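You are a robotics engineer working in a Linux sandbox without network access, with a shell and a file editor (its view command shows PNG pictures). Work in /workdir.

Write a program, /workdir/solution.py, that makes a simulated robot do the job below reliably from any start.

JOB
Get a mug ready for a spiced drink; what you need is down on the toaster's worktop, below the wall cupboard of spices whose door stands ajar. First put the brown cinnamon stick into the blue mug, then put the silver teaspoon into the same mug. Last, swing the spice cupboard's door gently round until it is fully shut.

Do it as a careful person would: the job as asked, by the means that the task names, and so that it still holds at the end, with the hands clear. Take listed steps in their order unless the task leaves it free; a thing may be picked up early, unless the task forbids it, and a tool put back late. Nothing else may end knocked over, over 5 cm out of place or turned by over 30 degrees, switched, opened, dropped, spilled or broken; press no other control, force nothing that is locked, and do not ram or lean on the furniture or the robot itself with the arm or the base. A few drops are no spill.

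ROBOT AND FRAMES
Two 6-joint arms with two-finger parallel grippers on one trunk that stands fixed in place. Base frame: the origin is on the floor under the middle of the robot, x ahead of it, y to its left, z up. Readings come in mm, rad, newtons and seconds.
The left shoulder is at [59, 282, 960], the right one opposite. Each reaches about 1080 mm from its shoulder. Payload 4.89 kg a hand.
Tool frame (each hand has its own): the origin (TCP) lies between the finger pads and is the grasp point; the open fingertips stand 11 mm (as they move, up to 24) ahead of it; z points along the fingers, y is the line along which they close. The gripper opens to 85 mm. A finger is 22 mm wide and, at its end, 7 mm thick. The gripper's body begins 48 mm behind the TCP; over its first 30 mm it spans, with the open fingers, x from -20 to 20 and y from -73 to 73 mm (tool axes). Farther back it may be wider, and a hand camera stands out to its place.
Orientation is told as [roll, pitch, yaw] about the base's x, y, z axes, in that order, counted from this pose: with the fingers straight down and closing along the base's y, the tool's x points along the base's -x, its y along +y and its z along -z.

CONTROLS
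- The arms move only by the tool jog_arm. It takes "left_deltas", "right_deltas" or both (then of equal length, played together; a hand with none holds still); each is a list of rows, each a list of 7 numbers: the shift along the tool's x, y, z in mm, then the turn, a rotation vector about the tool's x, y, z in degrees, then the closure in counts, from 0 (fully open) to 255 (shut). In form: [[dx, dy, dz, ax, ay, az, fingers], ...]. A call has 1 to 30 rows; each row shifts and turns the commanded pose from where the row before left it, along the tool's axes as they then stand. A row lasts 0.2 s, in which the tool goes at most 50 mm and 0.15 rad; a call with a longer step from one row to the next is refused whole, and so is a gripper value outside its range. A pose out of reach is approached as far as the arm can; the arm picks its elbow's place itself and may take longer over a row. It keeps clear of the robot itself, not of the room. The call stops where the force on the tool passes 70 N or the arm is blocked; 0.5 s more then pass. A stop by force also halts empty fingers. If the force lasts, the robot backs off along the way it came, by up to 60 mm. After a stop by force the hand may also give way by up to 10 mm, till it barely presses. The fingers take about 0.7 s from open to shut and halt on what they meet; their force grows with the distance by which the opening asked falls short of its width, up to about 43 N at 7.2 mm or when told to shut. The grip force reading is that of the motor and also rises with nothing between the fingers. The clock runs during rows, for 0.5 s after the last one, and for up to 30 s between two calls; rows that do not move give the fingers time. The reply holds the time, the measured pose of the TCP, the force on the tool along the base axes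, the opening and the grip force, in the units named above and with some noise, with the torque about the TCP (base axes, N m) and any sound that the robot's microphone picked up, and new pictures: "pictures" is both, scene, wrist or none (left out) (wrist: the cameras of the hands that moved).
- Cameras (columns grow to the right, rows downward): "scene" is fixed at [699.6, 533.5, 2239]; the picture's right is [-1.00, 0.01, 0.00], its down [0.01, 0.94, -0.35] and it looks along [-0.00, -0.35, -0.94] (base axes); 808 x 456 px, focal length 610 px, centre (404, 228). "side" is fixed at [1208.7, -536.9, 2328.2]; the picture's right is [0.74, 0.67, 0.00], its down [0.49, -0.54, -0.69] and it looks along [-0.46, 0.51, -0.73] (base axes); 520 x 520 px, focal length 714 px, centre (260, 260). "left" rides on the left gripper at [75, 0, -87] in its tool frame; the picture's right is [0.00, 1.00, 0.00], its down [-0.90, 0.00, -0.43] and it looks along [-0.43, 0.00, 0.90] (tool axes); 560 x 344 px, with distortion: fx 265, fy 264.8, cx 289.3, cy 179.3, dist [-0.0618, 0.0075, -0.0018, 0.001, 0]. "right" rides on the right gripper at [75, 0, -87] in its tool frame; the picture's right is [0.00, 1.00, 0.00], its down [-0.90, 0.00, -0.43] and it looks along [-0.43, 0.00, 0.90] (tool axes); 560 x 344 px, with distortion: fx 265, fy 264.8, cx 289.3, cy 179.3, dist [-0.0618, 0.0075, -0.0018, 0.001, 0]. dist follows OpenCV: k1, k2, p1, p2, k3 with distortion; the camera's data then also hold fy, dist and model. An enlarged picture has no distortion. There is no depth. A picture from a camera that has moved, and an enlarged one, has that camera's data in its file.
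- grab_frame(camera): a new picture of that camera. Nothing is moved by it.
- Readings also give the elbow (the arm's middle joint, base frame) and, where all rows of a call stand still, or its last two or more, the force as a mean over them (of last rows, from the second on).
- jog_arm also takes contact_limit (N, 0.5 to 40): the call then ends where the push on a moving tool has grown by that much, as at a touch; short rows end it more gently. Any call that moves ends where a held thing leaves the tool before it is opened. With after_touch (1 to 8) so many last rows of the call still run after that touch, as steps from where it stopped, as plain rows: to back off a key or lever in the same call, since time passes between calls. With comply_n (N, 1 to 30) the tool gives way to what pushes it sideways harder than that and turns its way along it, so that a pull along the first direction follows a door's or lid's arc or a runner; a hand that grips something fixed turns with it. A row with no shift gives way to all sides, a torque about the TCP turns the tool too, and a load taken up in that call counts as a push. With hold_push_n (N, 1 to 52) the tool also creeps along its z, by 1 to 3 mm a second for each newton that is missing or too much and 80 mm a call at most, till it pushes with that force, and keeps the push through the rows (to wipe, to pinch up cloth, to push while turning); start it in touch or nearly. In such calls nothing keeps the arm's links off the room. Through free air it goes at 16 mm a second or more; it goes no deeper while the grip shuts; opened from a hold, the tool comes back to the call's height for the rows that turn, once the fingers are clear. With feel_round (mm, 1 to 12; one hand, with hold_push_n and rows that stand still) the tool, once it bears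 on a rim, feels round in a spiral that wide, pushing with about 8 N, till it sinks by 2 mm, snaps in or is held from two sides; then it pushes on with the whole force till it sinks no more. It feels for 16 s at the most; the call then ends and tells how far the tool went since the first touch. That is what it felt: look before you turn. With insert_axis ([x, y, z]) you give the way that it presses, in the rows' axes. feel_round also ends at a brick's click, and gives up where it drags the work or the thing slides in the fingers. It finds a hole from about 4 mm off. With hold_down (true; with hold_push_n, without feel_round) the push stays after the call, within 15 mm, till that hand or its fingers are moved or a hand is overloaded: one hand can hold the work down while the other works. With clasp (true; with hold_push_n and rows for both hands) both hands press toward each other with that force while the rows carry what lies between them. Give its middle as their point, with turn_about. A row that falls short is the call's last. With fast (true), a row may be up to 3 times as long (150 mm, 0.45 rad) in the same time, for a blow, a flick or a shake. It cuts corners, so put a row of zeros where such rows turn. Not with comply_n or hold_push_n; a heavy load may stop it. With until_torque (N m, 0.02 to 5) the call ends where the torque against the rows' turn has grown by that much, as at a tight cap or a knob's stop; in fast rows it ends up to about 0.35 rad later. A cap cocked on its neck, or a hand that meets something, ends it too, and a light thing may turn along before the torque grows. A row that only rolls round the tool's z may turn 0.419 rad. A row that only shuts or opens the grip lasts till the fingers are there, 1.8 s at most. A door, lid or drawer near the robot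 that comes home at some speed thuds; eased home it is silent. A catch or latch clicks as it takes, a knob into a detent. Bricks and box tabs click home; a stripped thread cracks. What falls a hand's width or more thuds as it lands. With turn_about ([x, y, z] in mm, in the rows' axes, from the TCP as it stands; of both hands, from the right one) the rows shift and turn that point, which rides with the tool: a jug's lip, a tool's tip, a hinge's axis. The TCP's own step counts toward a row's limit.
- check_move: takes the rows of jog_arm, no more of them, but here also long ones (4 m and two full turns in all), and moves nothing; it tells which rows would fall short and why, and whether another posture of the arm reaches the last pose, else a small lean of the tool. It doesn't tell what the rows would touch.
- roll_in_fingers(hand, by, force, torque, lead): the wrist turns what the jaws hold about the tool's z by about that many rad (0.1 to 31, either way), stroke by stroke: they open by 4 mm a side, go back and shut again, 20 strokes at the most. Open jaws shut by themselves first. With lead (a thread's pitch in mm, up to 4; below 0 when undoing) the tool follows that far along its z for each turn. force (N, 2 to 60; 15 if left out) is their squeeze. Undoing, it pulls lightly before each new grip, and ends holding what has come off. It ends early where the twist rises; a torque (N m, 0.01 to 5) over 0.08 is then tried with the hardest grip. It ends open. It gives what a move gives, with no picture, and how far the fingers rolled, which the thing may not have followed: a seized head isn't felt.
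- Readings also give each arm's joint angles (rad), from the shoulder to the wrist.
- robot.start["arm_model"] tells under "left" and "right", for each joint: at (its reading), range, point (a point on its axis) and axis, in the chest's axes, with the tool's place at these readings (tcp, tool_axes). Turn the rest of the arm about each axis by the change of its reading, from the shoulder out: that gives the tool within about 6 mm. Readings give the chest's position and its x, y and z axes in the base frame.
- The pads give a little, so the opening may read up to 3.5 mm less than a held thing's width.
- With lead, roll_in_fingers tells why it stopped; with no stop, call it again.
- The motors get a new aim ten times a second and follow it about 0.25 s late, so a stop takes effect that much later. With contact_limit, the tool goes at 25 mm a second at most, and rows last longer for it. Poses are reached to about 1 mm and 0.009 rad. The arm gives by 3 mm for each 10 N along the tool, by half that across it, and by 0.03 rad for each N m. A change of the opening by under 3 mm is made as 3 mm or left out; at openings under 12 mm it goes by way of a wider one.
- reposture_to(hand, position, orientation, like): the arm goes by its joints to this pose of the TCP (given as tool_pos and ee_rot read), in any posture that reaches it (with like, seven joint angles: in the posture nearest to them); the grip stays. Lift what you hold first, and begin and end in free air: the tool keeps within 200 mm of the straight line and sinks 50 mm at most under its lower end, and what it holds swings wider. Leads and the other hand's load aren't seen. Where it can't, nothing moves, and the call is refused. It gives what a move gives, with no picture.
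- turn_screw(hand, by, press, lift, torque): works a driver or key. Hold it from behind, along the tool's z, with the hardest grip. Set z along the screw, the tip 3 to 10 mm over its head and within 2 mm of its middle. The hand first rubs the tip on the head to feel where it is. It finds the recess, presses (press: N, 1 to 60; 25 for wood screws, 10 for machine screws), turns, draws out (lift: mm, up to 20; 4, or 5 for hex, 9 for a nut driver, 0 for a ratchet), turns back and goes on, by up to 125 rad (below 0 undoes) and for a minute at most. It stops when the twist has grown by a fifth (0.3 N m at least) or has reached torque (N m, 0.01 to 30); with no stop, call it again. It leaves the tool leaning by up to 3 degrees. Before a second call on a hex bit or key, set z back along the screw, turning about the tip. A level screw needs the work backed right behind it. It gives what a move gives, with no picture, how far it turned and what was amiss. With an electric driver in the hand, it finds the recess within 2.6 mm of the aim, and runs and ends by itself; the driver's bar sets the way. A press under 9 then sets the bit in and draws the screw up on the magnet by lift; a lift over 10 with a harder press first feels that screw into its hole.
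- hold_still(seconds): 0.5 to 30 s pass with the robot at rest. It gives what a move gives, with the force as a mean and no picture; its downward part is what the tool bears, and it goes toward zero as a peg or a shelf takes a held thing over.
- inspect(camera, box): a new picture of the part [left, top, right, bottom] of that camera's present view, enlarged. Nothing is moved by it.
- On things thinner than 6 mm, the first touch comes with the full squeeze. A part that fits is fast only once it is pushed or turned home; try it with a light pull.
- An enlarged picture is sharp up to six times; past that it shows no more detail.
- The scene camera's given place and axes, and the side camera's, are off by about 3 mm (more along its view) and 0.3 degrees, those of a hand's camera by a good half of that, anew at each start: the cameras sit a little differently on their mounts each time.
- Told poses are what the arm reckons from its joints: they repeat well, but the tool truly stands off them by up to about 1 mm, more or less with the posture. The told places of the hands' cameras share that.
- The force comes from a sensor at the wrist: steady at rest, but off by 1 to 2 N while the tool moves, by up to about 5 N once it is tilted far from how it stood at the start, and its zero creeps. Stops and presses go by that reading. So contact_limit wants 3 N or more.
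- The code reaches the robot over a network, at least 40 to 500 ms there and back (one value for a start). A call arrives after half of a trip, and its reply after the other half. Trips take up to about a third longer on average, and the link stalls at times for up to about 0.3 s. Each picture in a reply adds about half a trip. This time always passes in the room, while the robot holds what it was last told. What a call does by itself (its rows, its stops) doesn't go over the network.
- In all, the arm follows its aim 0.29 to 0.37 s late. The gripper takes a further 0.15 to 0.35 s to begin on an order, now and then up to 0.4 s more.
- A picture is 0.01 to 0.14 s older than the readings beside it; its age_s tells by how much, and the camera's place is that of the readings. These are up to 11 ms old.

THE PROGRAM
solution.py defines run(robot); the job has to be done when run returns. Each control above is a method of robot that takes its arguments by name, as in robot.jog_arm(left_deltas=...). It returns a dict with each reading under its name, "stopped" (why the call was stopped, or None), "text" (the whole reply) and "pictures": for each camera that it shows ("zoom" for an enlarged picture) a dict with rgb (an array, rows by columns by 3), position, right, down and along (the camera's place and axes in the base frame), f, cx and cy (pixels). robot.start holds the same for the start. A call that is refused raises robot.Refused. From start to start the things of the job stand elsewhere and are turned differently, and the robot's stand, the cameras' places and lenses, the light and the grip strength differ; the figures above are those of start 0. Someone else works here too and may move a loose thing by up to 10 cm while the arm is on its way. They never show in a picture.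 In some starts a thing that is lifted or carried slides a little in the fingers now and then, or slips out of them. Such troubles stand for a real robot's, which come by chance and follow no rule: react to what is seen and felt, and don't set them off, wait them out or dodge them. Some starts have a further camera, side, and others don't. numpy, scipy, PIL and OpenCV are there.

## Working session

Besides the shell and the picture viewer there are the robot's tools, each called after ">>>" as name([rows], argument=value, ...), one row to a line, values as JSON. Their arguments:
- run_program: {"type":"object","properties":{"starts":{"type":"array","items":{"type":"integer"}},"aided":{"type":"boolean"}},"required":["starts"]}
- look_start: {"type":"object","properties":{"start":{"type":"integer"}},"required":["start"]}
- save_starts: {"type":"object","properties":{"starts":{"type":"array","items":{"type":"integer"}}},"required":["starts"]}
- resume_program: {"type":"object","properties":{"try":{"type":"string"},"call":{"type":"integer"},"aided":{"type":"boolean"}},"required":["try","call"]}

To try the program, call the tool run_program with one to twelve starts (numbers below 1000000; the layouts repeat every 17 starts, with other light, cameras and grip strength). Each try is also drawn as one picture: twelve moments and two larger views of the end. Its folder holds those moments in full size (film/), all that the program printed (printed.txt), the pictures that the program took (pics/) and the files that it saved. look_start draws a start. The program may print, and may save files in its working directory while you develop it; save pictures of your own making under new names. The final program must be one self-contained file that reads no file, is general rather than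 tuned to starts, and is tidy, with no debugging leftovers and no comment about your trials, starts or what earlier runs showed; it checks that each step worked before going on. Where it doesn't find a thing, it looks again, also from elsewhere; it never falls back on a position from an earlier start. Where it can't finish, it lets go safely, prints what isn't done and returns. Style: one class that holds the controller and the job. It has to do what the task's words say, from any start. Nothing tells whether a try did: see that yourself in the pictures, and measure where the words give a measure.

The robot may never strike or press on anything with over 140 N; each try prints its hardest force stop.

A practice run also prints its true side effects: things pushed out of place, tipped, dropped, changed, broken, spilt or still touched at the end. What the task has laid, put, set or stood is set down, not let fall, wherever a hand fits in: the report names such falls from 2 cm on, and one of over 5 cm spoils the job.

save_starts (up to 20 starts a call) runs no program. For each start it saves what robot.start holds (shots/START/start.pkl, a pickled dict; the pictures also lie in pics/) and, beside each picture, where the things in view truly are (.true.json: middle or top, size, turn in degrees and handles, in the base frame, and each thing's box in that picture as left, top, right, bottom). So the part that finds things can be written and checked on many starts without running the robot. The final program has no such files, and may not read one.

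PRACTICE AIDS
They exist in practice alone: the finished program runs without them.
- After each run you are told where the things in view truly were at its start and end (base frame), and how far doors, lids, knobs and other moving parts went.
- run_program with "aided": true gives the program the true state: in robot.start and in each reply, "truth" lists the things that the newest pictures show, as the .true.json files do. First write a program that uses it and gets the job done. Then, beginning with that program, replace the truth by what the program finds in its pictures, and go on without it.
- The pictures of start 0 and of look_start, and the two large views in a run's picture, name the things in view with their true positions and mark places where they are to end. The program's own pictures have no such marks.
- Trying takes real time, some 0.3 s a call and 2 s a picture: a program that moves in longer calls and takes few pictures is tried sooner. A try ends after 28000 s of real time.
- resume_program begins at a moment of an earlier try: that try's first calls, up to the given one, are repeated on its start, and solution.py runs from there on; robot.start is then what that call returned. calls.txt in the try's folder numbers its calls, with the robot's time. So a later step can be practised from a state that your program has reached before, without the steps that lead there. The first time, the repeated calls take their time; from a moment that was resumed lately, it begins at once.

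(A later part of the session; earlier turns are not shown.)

View /workdir/runs/011_start0/film.png

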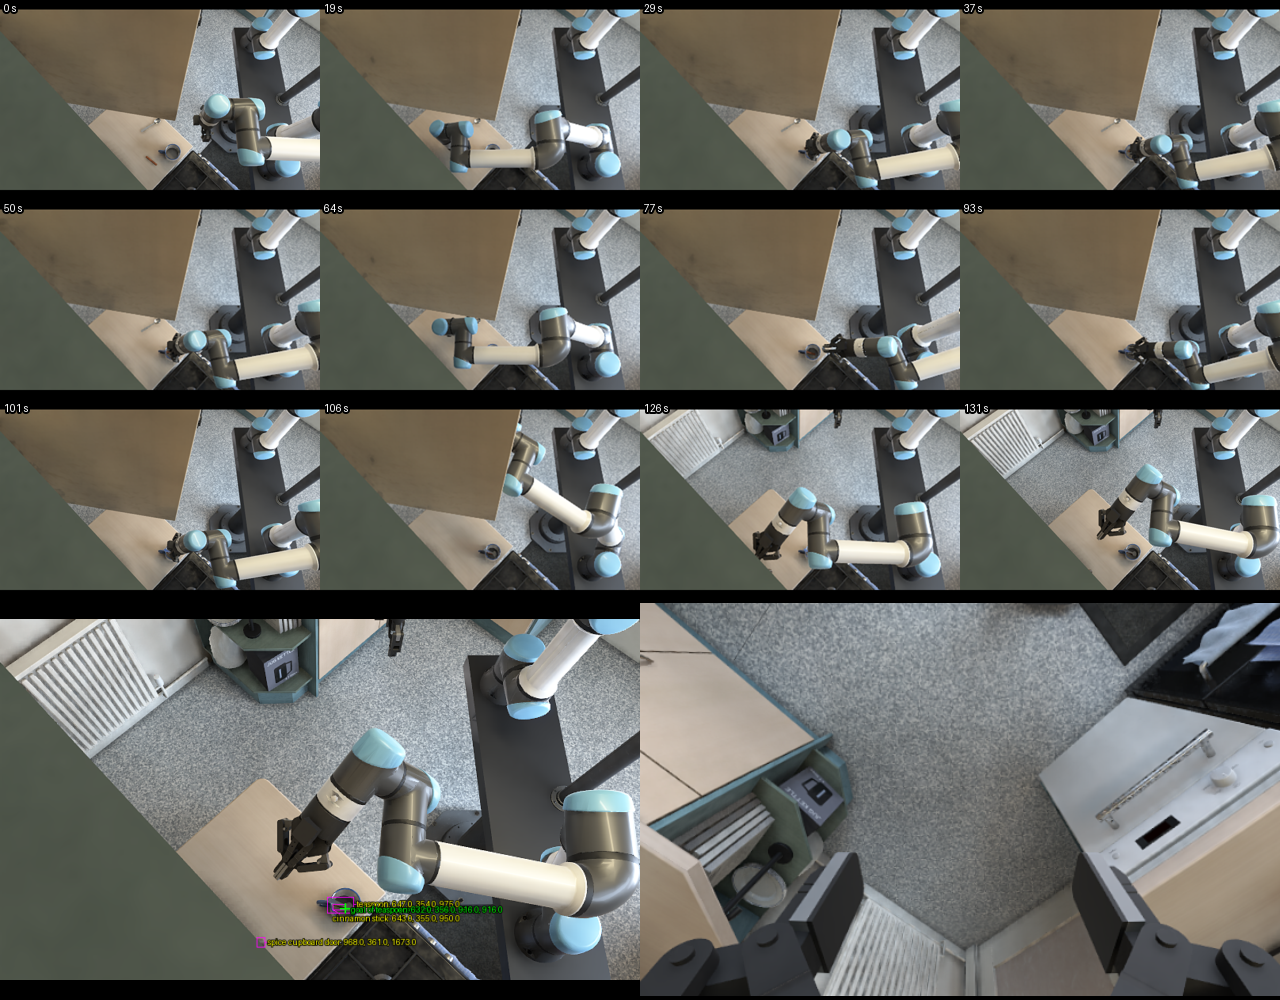

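>>> run_program(starts=[2,3,4,5,9,10,12,14], aided=true)

```text
start 2: the program ran to its end; ended at 173 s after 52 calls; force stops 0; side effects: none; picture: runs/012_start2/film.png
truly, at the start (base frame, mm): cinnamon stick middle [745.0, 133.0, 914.0], turned 22.0 degrees; tea mug top [795.0, 345.0, 916.0], turned -25.0 degrees; teaspoon middle [631.0, 234.0, 913.0], turned 126.0 degrees; spice cupboard door middle [891.0, 225.0, 1673.0], turned to 35.0 degrees (shut 0.0, open 100.0); blue mug middle [812.0, 337.0, 956.0], turned -25.0 degrees; cooker front right burner knob middle [471.0, 353.0, 818.0], turned to 0.0 degrees (shut 0.0, open 170.0); cooker back right burner knob middle [427.0, 397.0, 818.0], turned to -0.0 degrees (shut 0.0, open 170.0)
truly, at the end (base frame, mm): cinnamon stick middle [808.0, 339.0, 953.0], turned 159.0 degrees; tea mug top [795.0, 345.0, 916.0], turned -25.0 degrees; teaspoon middle [808.0, 345.0, 976.0], turned -3.0 degrees; spice cupboard door middle [968.0, 361.0, 1673.0], turned to -0.0 degrees (shut 0.0, open 100.0); turmeric jar middle [905.0, 524.0, 1365.0], turned -68.0 degrees; cumin jar middle [947.0, 482.0, 1365.0], turned -45.0 degrees; oregano jar middle [987.0, 444.0, 1365.0], turned -33.0 degrees; cinnamon jar middle [1039.0, 413.0, 1365.0], turned -45.0 degrees; ginger jar middle [1068.0, 359.0, 1365.0], turned -32.0 degrees; sage jar middle [995.0, 452.0, 1619.0], turned -44.0 degrees; ginger jar middle [1110.0, 402.0, 1365.0], turned -29.0 degrees; thyme jar middle [1122.0, 336.0, 1365.0], turned -59.0 degrees; stock cubes box middle [1042.0, 397.0, 1617.0], turned -40.0 degrees; stock cubes box middle [1077.0, 432.0, 1617.0], turned -39.0 degrees; thyme jar middle [1163.0, 377.0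, 1365.0], turned -67.0 degrees; chilli jar middle [1163.0, 298.0, 1365.0], turned -40.0 degrees
truly, parts that move: spice cupboard door turns from 0 (shut) to 100 (open) degrees: 35 at the start, -0 to 35 on the way, -0 at the end; cooker front right burner knob turns from 0 (shut) to 170 (open) degrees: 0 at the start, 0 to 0 on the way, 0 at the end; cooker back right burner knob turns from 0 (shut) to 170 (open) degrees: -0 at the start, -0 to -0 on the way, -0 at the end; dishwasher program dial turns from 0 (shut) to 240 (open) degrees: 0 at the start, 0 to 0 on the way, 0 at the end; dishwasher power button slides from 0 (shut) to 2 (open) mm: -0 at the start, -0 to -0 on the way, -0 at the end; cooker back left burner knob turns from 0 (shut) to 170 (open) degrees: -0 at the start, -0 to -0 on the way, -0 at the end; cooker front left burner knob turns from 0 (shut) to 170 (open) degrees: 0 at the start, 0 to 0 on the way, 0 at the end; dishwasher start button slides from 0 (shut) to 2 (open) mm: -0 at the start, -0 to -0 on the way, -0 at the end
obs 10 t 172.0 picks 2

start 3: the program ran to its end; ended at 140 s after 48 calls; force stops 0; side effects: none; picture: runs/012_start3/film.png
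truly, at the start (base frame, mm): cinnamon stick middle [815.0, 297.0, 914.0], turned 105.0 degrees; tea mug top [716.0, 438.0, 916.0], turned 4.0 degrees; teaspoon middle [912.0, 264.0, 913.0], turned 23.0 degrees; spice cupboard door middle [891.0, 225.0, 1673.0], turned to 35.0 degrees (shut 0.0, open 100.0); blue mug middle [734.0, 440.0, 956.0], turned 4.0 degrees; cooker front right burner knob middle [471.0, 353.0, 818.0], turned to 0.0 degrees (shut 0.0, open 170.0); cooker back right burner knob middle [427.0, 397.0, 818.0], turned to -0.0 degrees (shut 0.0, open 170.0)
truly, at the end (base frame, mm): cinnamon stick middle [723.0, 440.0, 948.0], turned 179.0 degrees; tea mug top [716.0, 438.0, 916.0], turned 4.0 degrees; teaspoon middle [870.0, 196.0, 913.0], turned 83.0 degrees; spice cupboard door middle [968.0, 361.0, 1673.0], turned to -0.0 degrees (shut 0.0, open 100.0); cumin jar middle [947.0, 482.0, 1365.0], turned -45.0 degrees; oregano jar middle [987.0, 444.0, 1365.0], turned -33.0 degrees; cinnamon jar middle [1039.0, 413.0, 1365.0], turned -45.0 degrees; ginger jar middle [1068.0, 359.0, 1365.0], turned -32.0 degrees; cinnamon jar middle [1081.0, 455.0, 1365.0], turned -19.0 degrees; sage jar middle [995.0, 452.0, 1619.0], turned -44.0 degrees; ginger jar middle [1110.0, 402.0, 1365.0], turned -29.0 degrees; thyme jar middle [1122.0, 336.0, 1365.0], turned -59.0 degrees; stock cubes box middle [1042.0, 397.0, 1617.0], turned -40.0 degrees; stock cubes box middle [1077.0, 432.0, 1617.0], turned -39.0 degrees; thyme jar middle [1163.0, 377.0, 1365.0], turned -67.0 degrees; chilli jar middle [1163.0, 298.0, 1365.0], turned -40.0 degrees
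truly, parts that move: spice cupboard door turns from 0 (shut) to 100 (open) degrees: 35 at the start, -0 to 39.5 on the way, -0 at the end; cooker front right burner knob turns from 0 (shut) to 170 (open) degrees: 0 at the start, 0 to 0 on the way, 0 at the end; cooker back right burner knob turns from 0 (shut) to 170 (open) degrees: -0 at the start, -0 to -0 on the way, -0 at the end; dishwasher program dial turns from 0 (shut) to 240 (open) degrees: 0 at the start, 0 to 0 on the way, 0 at the end; dishwasher power button slides from 0 (shut) to 2 (open) mm: -0 at the start, -0 to -0 on the way, -0 at the end; toaster lever slides from 0 (shut) to 76 (open) mm: -0 at the start, -0 to -0 on the way, -0 at the end; dishwasher start button slides from 0 (shut) to 2 (open) mm: -0 at the start, -0 to -0 on the way, -0 at the end; cooker back left burner knob turns from 0 (shut) to 170 (open) degrees: -0 at the start, -0 to -0 on the way, -0 at the end
obs 9 t 139.2 picks 2

start 4: the program ran to its end; ended at 158 s after 51 calls; force stops 0; side effects: none; picture: runs/012_start4/film.png
truly, at the start (base frame, mm): cinnamon stick middle [771.0, 145.0, 914.0], turned 54.0 degrees; tea mug top [544.0, 419.0, 916.0], turned -73.0 degrees; teaspoon middle [665.0, 238.0, 913.0], turned 28.0 degrees; spice cupboard door middle [820.0, 295.0, 1673.0], turned to 35.0 degrees (shut 0.0, open 100.0); blue mug middle [550.0, 401.0, 956.0], turned -73.0 degrees; cooker front right burner knob middle [400.0, 424.0, 818.0], turned to 0.0 degrees (shut 0.0, open 170.0)
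truly, at the end (base frame, mm): cinnamon stick middle [555.0, 419.0, 950.0], turned 179.0 degrees; tea mug top [544.0, 419.0, 916.0], turned -73.0 degrees; teaspoon middle [553.0, 426.0, 973.0], turned 41.0 degrees; spice cupboard door middle [897.0, 432.0, 1673.0], turned to -0.0 degrees (shut 0.0, open 100.0); toaster lever middle [947.0, 474.0, 1036.0], slid to -0.0 (shut 0.0, open 76.0)
truly, parts that move: spice cupboard door turns from 0 (shut) to 100 (open) degrees: 35 at the start, -0 to 35 on the way, -0 at the end; cooker front right burner knob turns from 0 (shut) to 170 (open) degrees: 0 at the start, 0 to 0 on the way, 0 at the end; cooker back right burner knob turns from 0 (shut) to 170 (open) degrees: -0 at the start, -0 to -0 on the way, -0 at the end; dishwasher program dial turns from 0 (shut) to 240 (open) degrees: 0 at the start, 0 to 0 on the way, 0 at the end; cooker back left burner knob turns from 0 (shut) to 170 (open) degrees: -0 at the start, -0 to -0 on the way, -0 at the end; toaster lever slides from 0 (shut) to 76 (open) mm: -0 at the start, -0 to -0 on the way, -0 at the end; cooker front left burner knob turns from 0 (shut) to 170 (open) degrees: 0 at the start, 0 to 0 on the way, 0 at the end; dishwasher start button slides from 0 (shut) to 2 (open) mm: -0 at the start, -0 to -0 on the way, -0 at the end
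obs 11 t 157.6 picks 4

start 5: the program ran to its end; ended at 169 s after 53 calls; force stops 0; side effects: none; picture: runs/012_start5/film.png
truly, at the start (base frame, mm): cinnamon stick middle [839.0, 60.0, 914.0], turned 71.0 degrees; tea mug top [607.0, 390.0, 916.0], turned 136.0 degrees; teaspoon middle [711.0, 205.0, 913.0], turned -135.0 degrees; spice cupboard door middle [855.0, 260.0, 1673.0], turned to 35.0 degrees (shut 0.0, open 100.0); blue mug middle [594.0, 403.0, 956.0], turned 136.0 degrees; cooker front right burner knob middle [435.0, 389.0, 818.0], turned to 0.0 degrees (shut 0.0, open 170.0)
truly, at the end (base frame, mm): cinnamon stick middle [618.0, 389.0, 950.0], turned 177.0 degrees; tea mug top [607.0, 390.0, 916.0], turned 136.0 degrees; teaspoon middle [620.0, 390.0, 973.0], turned 0.0 degrees; spice cupboard door middle [933.0, 397.0, 1673.0], turned to -0.0 degrees (shut 0.0, open 100.0); toaster lever middle [982.0, 439.0, 1036.0], slid to -0.0 (shut 0.0, open 76.0); blue mug middle [594.0, 403.0, 956.0], turned 136.0 degrees
truly, parts that move: spice cupboard door turns from 0 (shut) to 100 (open) degrees: 35 at the start, -0 to 35 on the way, -0 at the end; cooker front right burner knob turns from 0 (shut) to 170 (open) degrees: 0 at the start, 0 to 0 on the way, 0 at the end; dishwasher power button slides from 0 (shut) to 2 (open) mm: -0 at the start, -0 to -0 on the way, -0 at the end; dishwasher program dial turns from 0 (shut) to 240 (open) degrees: 0 at the start, 0 to 0 on the way, 0 at the end; cooker back right burner knob turns from 0 (shut) to 170 (open) degrees: -0 at the start, -0 to -0 on the way, -0 at the end; toaster lever slides from 0 (shut) to 76 (open) mm: -0 at the start, -0 to -0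 on the way, -0 at the end; cooker back left burner knob turns from 0 (shut) to 170 (open) degrees: -0 at the start, -0 to -0 on the way, -0 at the end; dishwasher start button slides from 0 (shut) to 2 (open) mm: -0 at the start, -0 to -0 on the way, -0 at the end
obs 10 t 168.3 picks 3

start 9: the program ran to its end; ended at 399 s after 140 calls; force stops 0; side effects: none; picture: runs/012_start9/film.png
truly, at the start (base frame, mm): cinnamon stick middle [959.0, 71.0, 914.0], turned 25.0 degrees; tea mug top [824.0, 290.0, 916.0], turned 67.0 degrees; teaspoon middle [715.0, 194.0, 913.0], turned 12.0 degrees; spice cupboard door middle [891.0, 225.0, 1673.0], turned to 35.0 degrees (shut 0.0, open 100.0); cooker front right burner knob middle [471.0, 353.0, 818.0], turned to 0.0 degrees (shut 0.0, open 170.0); blue mug middle [832.0, 307.0, 956.0], turned 67.0 degrees; cooker back right burner knob middle [427.0, 397.0, 818.0], turned to -0.0 degrees (shut 0.0, open 170.0)
truly, at the end (base frame, mm): cinnamon stick middle [837.0, 284.0, 952.0], turned -20.0 degrees; tea mug top [824.0, 290.0, 916.0], turned 67.0 degrees; teaspoon middle [770.0, 295.0, 973.0], turned -9.0 degrees; spice cupboard door middle [898.0, 89.0, 1673.0], turned to 65.2 degrees (shut 0.0, open 100.0); turmeric jar middle [905.0, 524.0, 1365.0], turned -68.0 degrees; cumin jar middle [947.0, 482.0, 1365.0], turned -45.0 degrees; oregano jar middle [987.0, 444.0, 1365.0], turned -33.0 degrees; paprika jar middle [890.0, 586.0, 1365.0], turned -42.0 degrees; turmeric jar middle [947.0, 565.0, 1365.0], turned -38.0 degrees; cinnamon jar middle [1039.0, 413.0, 1365.0], turned -45.0 degrees; cumin jar middle [988.0, 523.0, 1365.0], turned -52.0 degrees; oregano jar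 middle [1029.0, 487.0, 1365.0], turned -27.0 degrees; ginger jar middle [1068.0, 359.0, 1365.0], turned -32.0 degrees; paprika jar middle [931.0, 627.0, 1365.0], turned -38.0 degrees; parsley jar middle [916.0, 535.0, 1619.0], turned -34.0 degrees; cinnamon jar middle [1081.0, 455.0, 1365.0], turned -19.0 degrees
truly, parts that move: spice cupboard door turns from 0 (shut) to 100 (open) degrees: 35 at the start, 35 to 65.2 on the way, 65.2 at the end; cooker front right burner knob turns from 0 (shut) to 170 (open) degrees: 0 at the start, 0 to 0 on the way, 0 at the end; cooker back right burner knob turns from 0 (shut) to 170 (open) degrees: -0 at the start, -0 to -0 on the way, -0 at the end; dishwasher program dial turns from 0 (shut) to 240 (open) degrees: 0 at the start, 0 to 0 on the way, 0 at the end; dishwasher power button slides from 0 (shut) to 2 (open) mm: -0 at the start, -0 to -0 on the way, -0 at the end; toaster lever slides from 0 (shut) to 76 (open) mm: -0 at the start, -0 to -0 on the way, -0 at the end; dishwasher start button slides from 0 (shut) to 2 (open) mm: -0 at the start, -0 to -0 on the way, -0 at the end; cooker back left burner knob turns from 0 (shut) to 170 (open) degrees: -0 at the start, -0 to -0 on the way, -0 at the end
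Not done: shut the spice cupboard's door. Reason: the door does not go home.
obs 39 t 398.4 picks 6

start 10: the program ran to its end; ended at 140 s after 46 calls; force stops 0; side effects: none; picture: runs/012_start10/film.png
truly, at the start (base frame, mm): cinnamon stick middle [675.0, 231.0, 914.0], turned 65.0 degrees; teaspoon middle [878.0, 227.0, 913.0], turned 27.0 degrees; spice cupboard door middle [855.0, 260.0, 1673.0], turned to 35.0 degrees (shut 0.0, open 100.0); blue mug middle [664.0, 336.0, 956.0], turned -129.0 degrees; cooker front right burner knob middle [435.0, 389.0, 818.0], turned to 0.0 degrees (shut 0.0, open 170.0)
truly, at the end (base frame, mm): cinnamon stick middle [686.0, 340.0, 952.0], turned 141.0 degrees; teaspoon middle [876.0, 175.0, 913.0], turned 87.0 degrees; spice cupboard door middle [933.0, 397.0, 1673.0], turned to -0.0 degrees (shut 0.0, open 100.0); toaster lever middle [982.0, 439.0, 1036.0], slid to -0.0 (shut 0.0, open 76.0); blue mug middle [664.0, 336.0, 956.0], turned -129.0 degrees
truly, parts that move: spice cupboard door turns from 0 (shut) to 100 (open) degrees: 35 at the start, -0 to 35 on the way, -0 at the end; cooker front right burner knob turns from 0 (shut) to 170 (open) degrees: 0 at the start, 0 to 0 on the way, 0 at the end; dishwasher program dial turns from 0 (shut) to 240 (open) degrees: 0 at the start, 0 to 0 on the way, 0 at the end; dishwasher power button slides from 0 (shut) to 2 (open) mm: -0 at the start, -0 to -0 on the way, -0 at the end; toaster lever slides from 0 (shut) to 76 (open) mm: -0 at the start, -0 to -0 on the way, -0 at the end; cooker back right burner knob turns from 0 (shut) to 170 (open) degrees: -0 at the start, -0 to -0 on the way, -0 at the end; cooker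 back left burner knob turns from 0 (shut) to 170 (open) degrees: -0 at the start, -0 to -0 on the way, -0 at the end; dishwasher start button slides from 0 (shut) to 2 (open) mm: -0 at the start, -0 to -0 on the way, -0 at the end
obs 8 t 139.2 picks 3

start 12: the program ran to its end; ended at 154 s after 47 calls; force stops 0; side effects: none; picture: runs/012_start12/film.png
truly, at the start (base frame, mm): cinnamon stick middle [579.0, 295.0, 914.0], turned -34.0 degrees; tea mug top [713.0, 349.0, 916.0], turned -42.0 degrees; teaspoon middle [833.0, 236.0, 913.0], turned 71.0 degrees; spice cupboard door middle [820.0, 295.0, 1673.0], turned to 35.0 degrees (shut 0.0, open 100.0); blue mug middle [727.0, 336.0, 956.0], turned -42.0 degrees; cooker front right burner knob middle [400.0, 424.0, 818.0], turned to 0.0 degrees (shut 0.0, open 170.0)
truly, at the end (base frame, mm): 
truly, parts that move: spice cupboard door turns from 0 (shut) to 100 (open) degrees: 35 at the start, 35 to 35 on the way, 35 at the end; cooker front right burner knob turns from 0 (shut) to 170 (open) degrees: 0 at the start, 0 to 0 on the way, 0 at the end; dishwasher program dial turns from 0 (shut) to 240 (open) degrees: 0 at the start, 0 to 0 on the way, 0 at the end; toaster cancel button slides from 0 (shut) to 2 (open) mm: -0 at the start, -0 to -0 on the way, -0 at the end; toaster browning dial turns from 0 (shut) to 250 (open) degrees: 100 at the start, 100 to 100 on the way, 100 at the end; dishwasher start button slides from 0 (shut) to 2 (open) mm: -0 at the start, -0 to -0 on the way, -0 at the end; cooker back right burner knob turns from 0 (shut) to 170 (open) degrees: -0 at the start, -0 to -0 on the way, -0 at the end; cooker back left burner knob turns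 from 0 (shut) to 170 (open) degrees: -0 at the start, -0 to -0 on the way, -0 at the end
obs 10 t 153.7 picks 4

start 14: the program ran to its end; ended at 208 s after 70 calls; force stops 0; side effects: none; picture: runs/012_start14/film.png
truly, at the start (base frame, mm): cinnamon stick middle [737.0, 420.0, 914.0], turned -158.0 degrees; tea mug top [676.0, 225.0, 916.0], turned 156.0 degrees; teaspoon middle [844.0, 144.0, 913.0], turned -24.0 degrees; spice cupboard door middle [820.0, 295.0, 1673.0], turned to 35.0 degrees (shut 0.0, open 100.0); blue mug middle [659.0, 232.0, 956.0], turned 156.0 degrees; cooker front right burner knob middle [400.0, 424.0, 818.0], turned to 0.0 degrees (shut 0.0, open 170.0)
truly, at the end (base frame, mm): cinnamon stick middle [679.0, 222.0, 940.0], turned -14.0 degrees; tea mug top [679.0, 224.0, 916.0], turned 153.0 degrees; teaspoon middle [619.0, 240.0, 969.0], turned -18.0 degrees; spice cupboard door middle [897.0, 432.0, 1673.0], turned to -0.0 degrees (shut 0.0, open 100.0); ginger jar middle [997.0, 430.0, 1365.0], turned -32.0 degrees; thyme jar middle [1051.0, 406.0, 1365.0], turned -59.0 degrees; chilli jar middle [1092.0, 369.0, 1365.0], turned -40.0 degrees; toaster lever middle [947.0, 474.0, 1036.0], slid to -0.0 (shut 0.0, open 76.0)
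truly, parts that move: spice cupboard door turns from 0 (shut) to 100 (open) degrees: 35 at the start, -0 to 35 on the way, -0 at the end; cooker front right burner knob turns from 0 (shut) to 170 (open) degrees: 0 at the start, 0 to 0 on the way, 0 at the end; dishwasher program dial turns from 0 (shut) to 240 (open) degrees: 0 at the start, 0 to 0 on the way, 0 at the end; dishwasher start button slides from 0 (shut) to 2 (open) mm: -0 at the start, -0 to -0 on the way, -0 at the end; toaster lever slides from 0 (shut) to 76 (open) mm: -0 at the start, -0 to -0 on the way, -0 at the end; cooker back left burner knob turns from 0 (shut) to 170 (open) degrees: -0 at the start, -0 to -0 on the way, -0 at the end; cooker front left burner knob turns from 0 (shut) to 170 (open) degrees: 0 at the start, 0 to 0 on the way, 0 at the end
obs 20 t 207.7 picks 2
```

```bash
cd /workdir; for s in 3 10 12; do echo == $s; cut -c1-190 runs/012_start$s/dev.txt | grep -v "touch_down"; done
```

```text
== 3
  OBS0 find_room  | blue 0.23 v0.3   | cinn 0.93 v1.0 SEEN e-0.9,-8.4,-0 | teas 0.57 v0.8 SEEN e-53.7,204.9,179
t5 search 13 [ 670.  239. 1082.] [ 8. 35.] w 29.7 0.1   
  OBS1 search  | blue 0.40 v0.8 SEEN e10.4 | cinn 0.83 v1.0 SEEN e0.5,-7.9,-1 | teas 0.62 v1.0 SEEN e9.4,-2.6,0
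t10 look_into_mug 13 [ 726.  444. 1082.] [ 2. 15.] w 29.7 0.1   
  OBS2 look_into_mug  | blue 0.60 v1.0 SEEN e2.4 | cinn 0.98 v1.0 SEEN e-2.6,-3.4,0 | teas 0.54 v0.9 SEEN e4.3,-1.6,2
PICK cinnamon stick cost 47 [-75. -34.] room 26
t18 pick 22 [826. 262. 976.] [-75. -34.] w 29.7 0.0   
  OBS3 pick  | blue 0.07 v0.6   | cinn 0.98 v1.0 SEEN e-0.7,-2.2,-0 | teas 0.26 v0.8  
t20 pick 1 [826. 264. 976.] [-76. -34.] w 29.7 0.2   
t29 pick 4 [826. 264. 939.] [-75. -34.] w 10.5 17.0   
t32 pick 9 [826. 264. 979.] [-76. -34.] w 10.5 17.4   HELD d [-1. -1.  1.] tilt -0
PICKED True
t38 come_over_mug 23 [ 737.  440. 1099.] [ 2. 22.] w 10.5 17.0   HELD d [ 0. -1.  3.] tilt 2
  OBS4 come_over_mug  | blue 0.60 v0.9 SEEN e2.8 | teas 0.56 v1.0 SEEN e5.1,-1.6,1
t41 come_over_mug 5 [ 738.  440. 1099.] [ 2. 22.] w 10.5 16.6   HELD d [ 0. -0.  3.] tilt 2
t46 stand_in_mug 21 [ 717.  440. 1021.] [ 2. 22.] w 10.5 17.2   HELD d [ 0. -1.  3.] tilt 2
t50 stand_in_mug 19 [ 717.  441. 1000.] [ 2. 22.] w 10.5 16.8   HELD d [ 0. -1.  3.] tilt 2
   CHANGED cinnamon stick [718.0, 440.0, 956.0] -179.0 -> [723.0, 440.0, 948.0] 179.0 51
t52 stand_in_mug 4 [ 717.  441. 1000.] [ 1. 22.] w 19.6 0.0   
t56 stand_in_mug 13 [ 738.  441. 1099.] [ 2. 22.] w 19.6 0.1   
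t58 look_into_mug 6 [ 721.  441. 1081.] [ 2. 15.] w 30.4 0.1   
  OBS5 look_into_mug  | blue 0.59 v1.0 SEEN e3.2 | cinn 0.19 v0.0   | teas 0.51 v0.9 SEEN e5.5,-1.5,1
INMUG cinnamon stick True [723.0, 440.0, 948.0]
PICK teaspoon cost 9 [24. 15.] room 37
t66 pick 16 [933. 272. 976.] [24. 15.] w 30.4 0.0   
  OBS6 pick  | blue 0.08 v0.4   | teas 0.78 v0.9 SEEN e2.4,0.4,0
t68 pick 1 [929. 272. 976.] [23. 15.] w 30.4 0.0   
t77 pick 4 [929. 272. 939.] [23. 15.] w 11.9 37.6   
t80 pick 9 [929. 272. 978.] [23. 15.] w 11.9 37.5   HELD d [ 3. -1.  2.] tilt 1
PICKED True
t84 lay_down 15 [873. 214. 977.] [83. 15.] w 11.9 37.1   HELD d [ 2. -0.  3.] tilt 2
t93 lay_down 4 [872. 214. 941.] [83. 15.] w 29.7 0.1   
t95 lay_down 9 [873. 214. 981.] [83. 15.] w 29.7 0.1   
t101 look_into_mug 23 [ 721.  439. 1082.] [ 2. 15.] w 29.7 0.1   
  OBS7 look_into_mug  | blue 0.59 v1.0 SEEN e2.6 | teas 0.59 v1.0 SEEN e-5.1,-4.5,3
INMUG teaspoon False [870.0, 196.0, 913.0]
t107 look_into_mug 15 [ 719.  443. 1080.] [62. 15.] w 29.7 0.0   
  OBS8 look_into_mug  | blue 0.62 v1.0 SEEN e3.4 | teas 0.30 v0.8  
INMUG teaspoon True [870.0, 196.0, 913.0]
DOOR 34.8
t114 shut_door 24 [ 739.  175. 1384.] [53. 55.] w 0.0 30.6   
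t120 shut_door 22 [ 753.  263. 1384.] [52. 55.] w 0.0 30.1   
t125 shut_door 22 [ 782.  345. 1385.] [50. 55.] w 0.0 30.3   
t130 shut_door 22 [ 828.  419. 1384.] [47. 55.] w 0.0 31.6  click 
t134 shut_door 18 [ 844.  436. 1384.] [47. 55.] w 0.0 30.5   
t136 shut_door 18 [ 844.  437. 1384.] [47. 55.] w 0.0 30.6 row 3 (left hand): the force on the tool changed by as much as w  
t139 shut_door 13 [ 761.  350. 1384.] [46. 55.] w 0.0 30.7   
DOOR 4.1
== 10
  OBS0 find_room  | blue 0.52 v1.0 SEEN e4.3 | cinn 0.93 v1.0 SEEN e-2.0,-2.2,-1 | teas 0.58 v1.0 SEEN e-0.5,-3.2,1
t5 look_into_mug 12 [ 630.  352. 1118.] [-7. 25.] w 30.0 0.0   
  OBS1 look_into_mug  | blue 0.71 v1.0 SEEN e2.9 | cinn 0.94 v1.0 SEEN e-2.7,-2.2,-1 | teas 0.47 v0.6 SEEN e1.2,-2.5,1
PICK cinnamon stick cost 32 [-116.  -50.] room 40
t14 pick 28 [658. 190. 975.] [-115.  -50.] w 30.0 0.1   
  OBS2 pick  | blue 0.24 v0.3   | cinn 0.92 v1.0 SEEN e0.3,1.7,-0 | teas 0.82 v1.0 SEEN e-3.8,2.0,1
t17 pick 1 [656. 195. 974.] [-115.  -50.] w 30.0 0.0   
t26 pick 4 [656. 195. 936.] [-115.  -50.] w 10.4 9.6   
t29 pick 9 [656. 195. 976.] [-115.  -50.] w 10.4 10.3   HELD d [-2.  0. -0.] tilt -0
PICKED True
t35 come_over_mug 25 [ 683.  343. 1108.] [-37.  19.] w 10.4 10.0   HELD d [-1.  1.  0.] tilt -0
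  OBS3 come_over_mug  | blue 0.81 v0.9 SEEN e3.4 | teas 0.18 v0.2  
t38 come_over_mug 5 [ 682.  343. 1108.] [-37.  19.] w 10.4 10.7   HELD d [-0.  0.  0.] tilt -0
t44 stand_in_mug 23 [ 680.  345. 1017.] [-37.  19.] w 10.4 10.6   HELD d [-1.  0.  0.] tilt -0
t48 stand_in_mug 20 [680. 345. 998.] [-36.  19.] w 10.4 10.3 row 20 (left hand): the force on the tool changed by as much as   HELD d [-1.  0. -1.] tilt -1
t50 stand_in_mug 4 [680. 345. 998.] [-36.  19.] w 20.0 0.1   
t54 stand_in_mug 14 [ 682.  343. 1108.] [-36.  19.] w 20.0 0.1   
t58 look_into_mug 10 [ 632.  354. 1118.] [-7. 25.] w 30.0 0.1   
  OBS4 look_into_mug  | blue 0.73 v1.0 SEEN e2.9 | cinn 0.19 v0.0   | teas 0.47 v0.6 SEEN e1.6,-2.3,1
INMUG cinnamon stick True [686.0, 340.0, 952.0]
PICK teaspoon cost 61 [28.  0.] room 12
t66 pick 20 [910. 245. 975.] [28. -0.] w 30.0 0.1   
  OBS5 pick  | blue 0.10 v0.4   | teas 0.77 v0.9 SEEN e1.6,-2.4,0
PICKED False
PICK teaspoon cost 4 [27.  0.] room 27
t70 pick 5 [892. 232. 975.] [28. -0.] w 30.0 0.0   
  OBS6 pick  | blue 0.10 v0.4   | teas 0.74 v1.0 SEEN e1.3,-2.4,0
t72 pick 1 [891. 231. 974.] [27. -0.] w 30.0 0.1   
   CHANGED teaspoon [878.0, 227.0, 913.0] 27.0 -> [879.0, 224.0, 913.0] 27.0 1
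t82 pick 4 [892. 231. 936.] [27.  0.] w 12.0 22.0   
t84 pick 9 [892. 231. 976.] [27.  0.] w 12.0 21.5   HELD d [ 2. -0.  2.] tilt 1
PICKED True
t89 lay_down 15 [877. 189. 974.] [87.  0.] w 12.0 22.0   HELD d [2. 0. 2.] tilt 1
t98 lay_down 4 [877. 188. 938.] [87.  0.] w 30.0 0.1   
t100 lay_down 9 [877. 189. 978.] [87.  0.] w 30.0 0.0   
t106 look_into_mug 23 [ 632.  353. 1118.] [-7. 25.] w 30.0 0.1   
  OBS7 look_into_mug  | blue 0.73 v1.0 SEEN e3.0 | teas 0.67 v1.0 SEEN e-5.5,-1.7,2
INMUG teaspoon True [876.0, 175.0, 913.0]
DOOR 36.1
t113 shut_door 20 [ 697.  198. 1382.] [58. 55.] w 0.0 17.1   
t119 shut_door 23 [ 711.  288. 1386.] [53. 55.] w 0.0 16.8   
t124 shut_door 23 [ 742.  374. 1384.] [42. 55.] w 0.0 16.7   
t130 shut_door 23 [ 790.  450. 1384.] [32. 55.] w 0.0 17.1  click 
t134 shut_door 18 [ 809.  470. 1383.] [31. 55.] w 0.0 17.2   
t136 shut_door 18 [ 809.  471. 1384.] [30. 55.] w 0.0 17.1 row 5 (left hand): the force on the tool changed by as much as w  
t139 shut_door 13 [ 721.  390. 1384.] [29. 55.] w 0.0 16.8   
DOOR 2.3
== 12
  OBS0 find_room  | blue 0.44 v1.0 SEEN e4.9 | cinn 0.86 v1.0 SEEN e-2.2,0.0,-0 | teas 0.61 v1.0 SEEN e1.6,4.9,2
t6 look_into_mug 16 [ 687.  359. 1077.] [-26.  35.] w 30.3 0.0   
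  OBS1 look_into_mug  | blue 0.75 v1.0 SEEN e2.1 | cinn 0.19 v0.0   | teas 0.51 v1.0 SEEN e-99.5,-71.3,-25
PICK cinnamon stick cost 46 [-41. -50.] room 23
   CHANGED cinnamon stick [579.0, 295.0, 914.0] -34.0 -> [655.0, 258.0, 914.0] -34.0 0
t14 pick 23 [610. 273. 975.] [-42. -50.] w 30.3 0.0   
  OBS2 pick  | blue 0.14 v0.8   | cinn 0.27 v0.2 LOST  | teas 0.23 v0.0  
PICKED False
t21 search 23 [ 592.  295. 1083.] [12. 35.] w 30.3 0.0   
  OBS3 search  | blue 0.54 v0.8 SEEN e5.0 | cinn 0.96 v1.0 SEEN e-1.4,1.2,-0 | teas 0.62 v0.9 SEEN e2.6,5.9,3
PICK cinnamon stick cost 39 [146. -50.] room 38
t28 pick 18 [597. 280. 976.] [81. -3.] w 30.3 0.1   
t32 pick 18 [621. 283. 975.] [146. -50.] w 30.3 0.1   
  OBS4 pick  | blue 0.54 v0.6 SEEN e5.0 | cinn 0.92 v1.0 SEEN e1.3,-0.6,-0 | teas 0.71 v0.9 SEEN e-2.3,3.8,2
t35 pick 1 [621. 280. 974.] [146. -50.] w 30.3 0.0   
t44 pick 4 [622. 281. 936.] [146. -50.] w 10.4 9.6   
t46 pick 9 [622. 281. 975.] [146. -50.] w 10.4 9.8   HELD d [-1.  0. -0.] tilt 1
PICKED True
t52 come_over_mug 22 [ 648.  438. 1038.] [ 51. -12.] w 10.4 9.5   HELD d [-1. -0.  0.] tilt 2
t58 come_over_mug 22 [ 696.  362. 1106.] [-36.  39.] w 10.4 9.6   HELD d [-2. -1.  1.] tilt 2
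  OBS5 come_over_mug  | blue 0.71 v0.9 SEEN e1.4 | teas 0.48 v0.9 SEEN e-141.9,-50.8,-26
t61 come_over_mug 5 [ 696.  362. 1106.] [-36.  39.] w 10.4 9.8   HELD d [-2.  0.  1.] tilt 2
t66 stand_in_mug 23 [ 713.  349. 1017.] [-36.  22.] w 10.4 10.4   HELD d [-2. -0. -0.] tilt 2
t71 stand_in_mug 20 [716. 347. 998.] [-36.  19.] w 10.4 9.5 row 19 (left hand): the force on the tool changed by as much as   HELD d [-2.  0.  0.] tilt 1
t73 stand_in_mug 4 [716. 347. 998.] [-36.  19.] w 20.0 0.1   
t76 stand_in_mug 14 [ 696.  362. 1106.] [-36.  39.] w 20.0 0.1   
t79 look_into_mug 6 [ 691.  360. 1077.] [-26.  35.] w 30.0 0.0   
  OBS6 look_into_mug  | blue 0.75 v1.0 SEEN e2.3 | cinn 0.19 v0.0   | teas 0.52 v0.9 SEEN e-140.5,-51.5,-26
INMUG cinnamon stick True [723.0, 341.0, 952.0]
PICK teaspoon cost 47 [45.  0.] room 15
t87 pick 21 [873. 123. 976.] [45. -0.] w 30.0 0.2   
  OBS7 pick  | blue 0.10 v0.4   | teas 0.74 v0.8 SEEN e-1.8,-0.5,1
PICKED False
PICK teaspoon cost 42 [ 72. -20.] room 15
t93 pick 11 [848. 281. 978.] [ 72. -20.] w 30.0 0.1   
  OBS8 pick  | blue 0.13 v0.2   | teas 0.86 v1.0 SEEN e0.2,1.1,1
t95 pick 1 [848. 284. 976.] [ 72. -20.] w 30.0 0.1   
t104 pick 4 [848. 284. 938.] [ 72. -20.] w 11.8 30.4   
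t107 pick 9 [848. 284. 978.] [ 72. -20.] w 11.8 30.7   HELD d [-0. -0.  2.] tilt 1
PICKED True
  NO PLAN [ 6.62070e+02  3.86000e+02  1.14479e+03 -6.30000e-01  8.60000e-01] [[15.0, 56.0], [29.0, 44.0], [38.0, 116.0]]
t113 come_over_mug 21 [ 815.  330. 1021.] [ 90. -20.] w 0.0 24.7 row 5 (left hand): the held thing left the tool; the commanded p  
t120 look_into_mug 30 [ 689.  362. 1077.] [-26.  35.] w 30.0 0.0   
  OBS9 look_into_mug  | blue 0.74 v1.0 SEEN e2.3 | teas 0.52 v0.9 SEEN e-141.0,-50.0,-27
INMUG teaspoon True [833.0, 237.0, 952.0]
DOOR 35.7
t127 shut_door 21 [ 658.  236. 1384.] [59. 55.] w 0.0 24.8   
t133 shut_door 23 [ 673.  326. 1384.] [53. 55.] w 0.0 25.0   
t138 shut_door 23 [ 702.  410. 1384.] [43. 55.] w 0.0 25.2   
t144 shut_door 23 [ 748.  487. 1384.] [33. 55.] w 0.0 25.0  click 
t148 shut_door 18 [ 767.  507. 1384.] [31. 55.] w 0.0 24.6   
t150 shut_door 18 [ 770.  510. 1384.] [31. 55.] w 0.0 25.1 row 7 (left hand): the force on the tool changed by as much as w  
t154 shut_door 13 [ 682.  425. 1384.] [30. 55.] w 0.0 24.7   
DOOR 1.4
```

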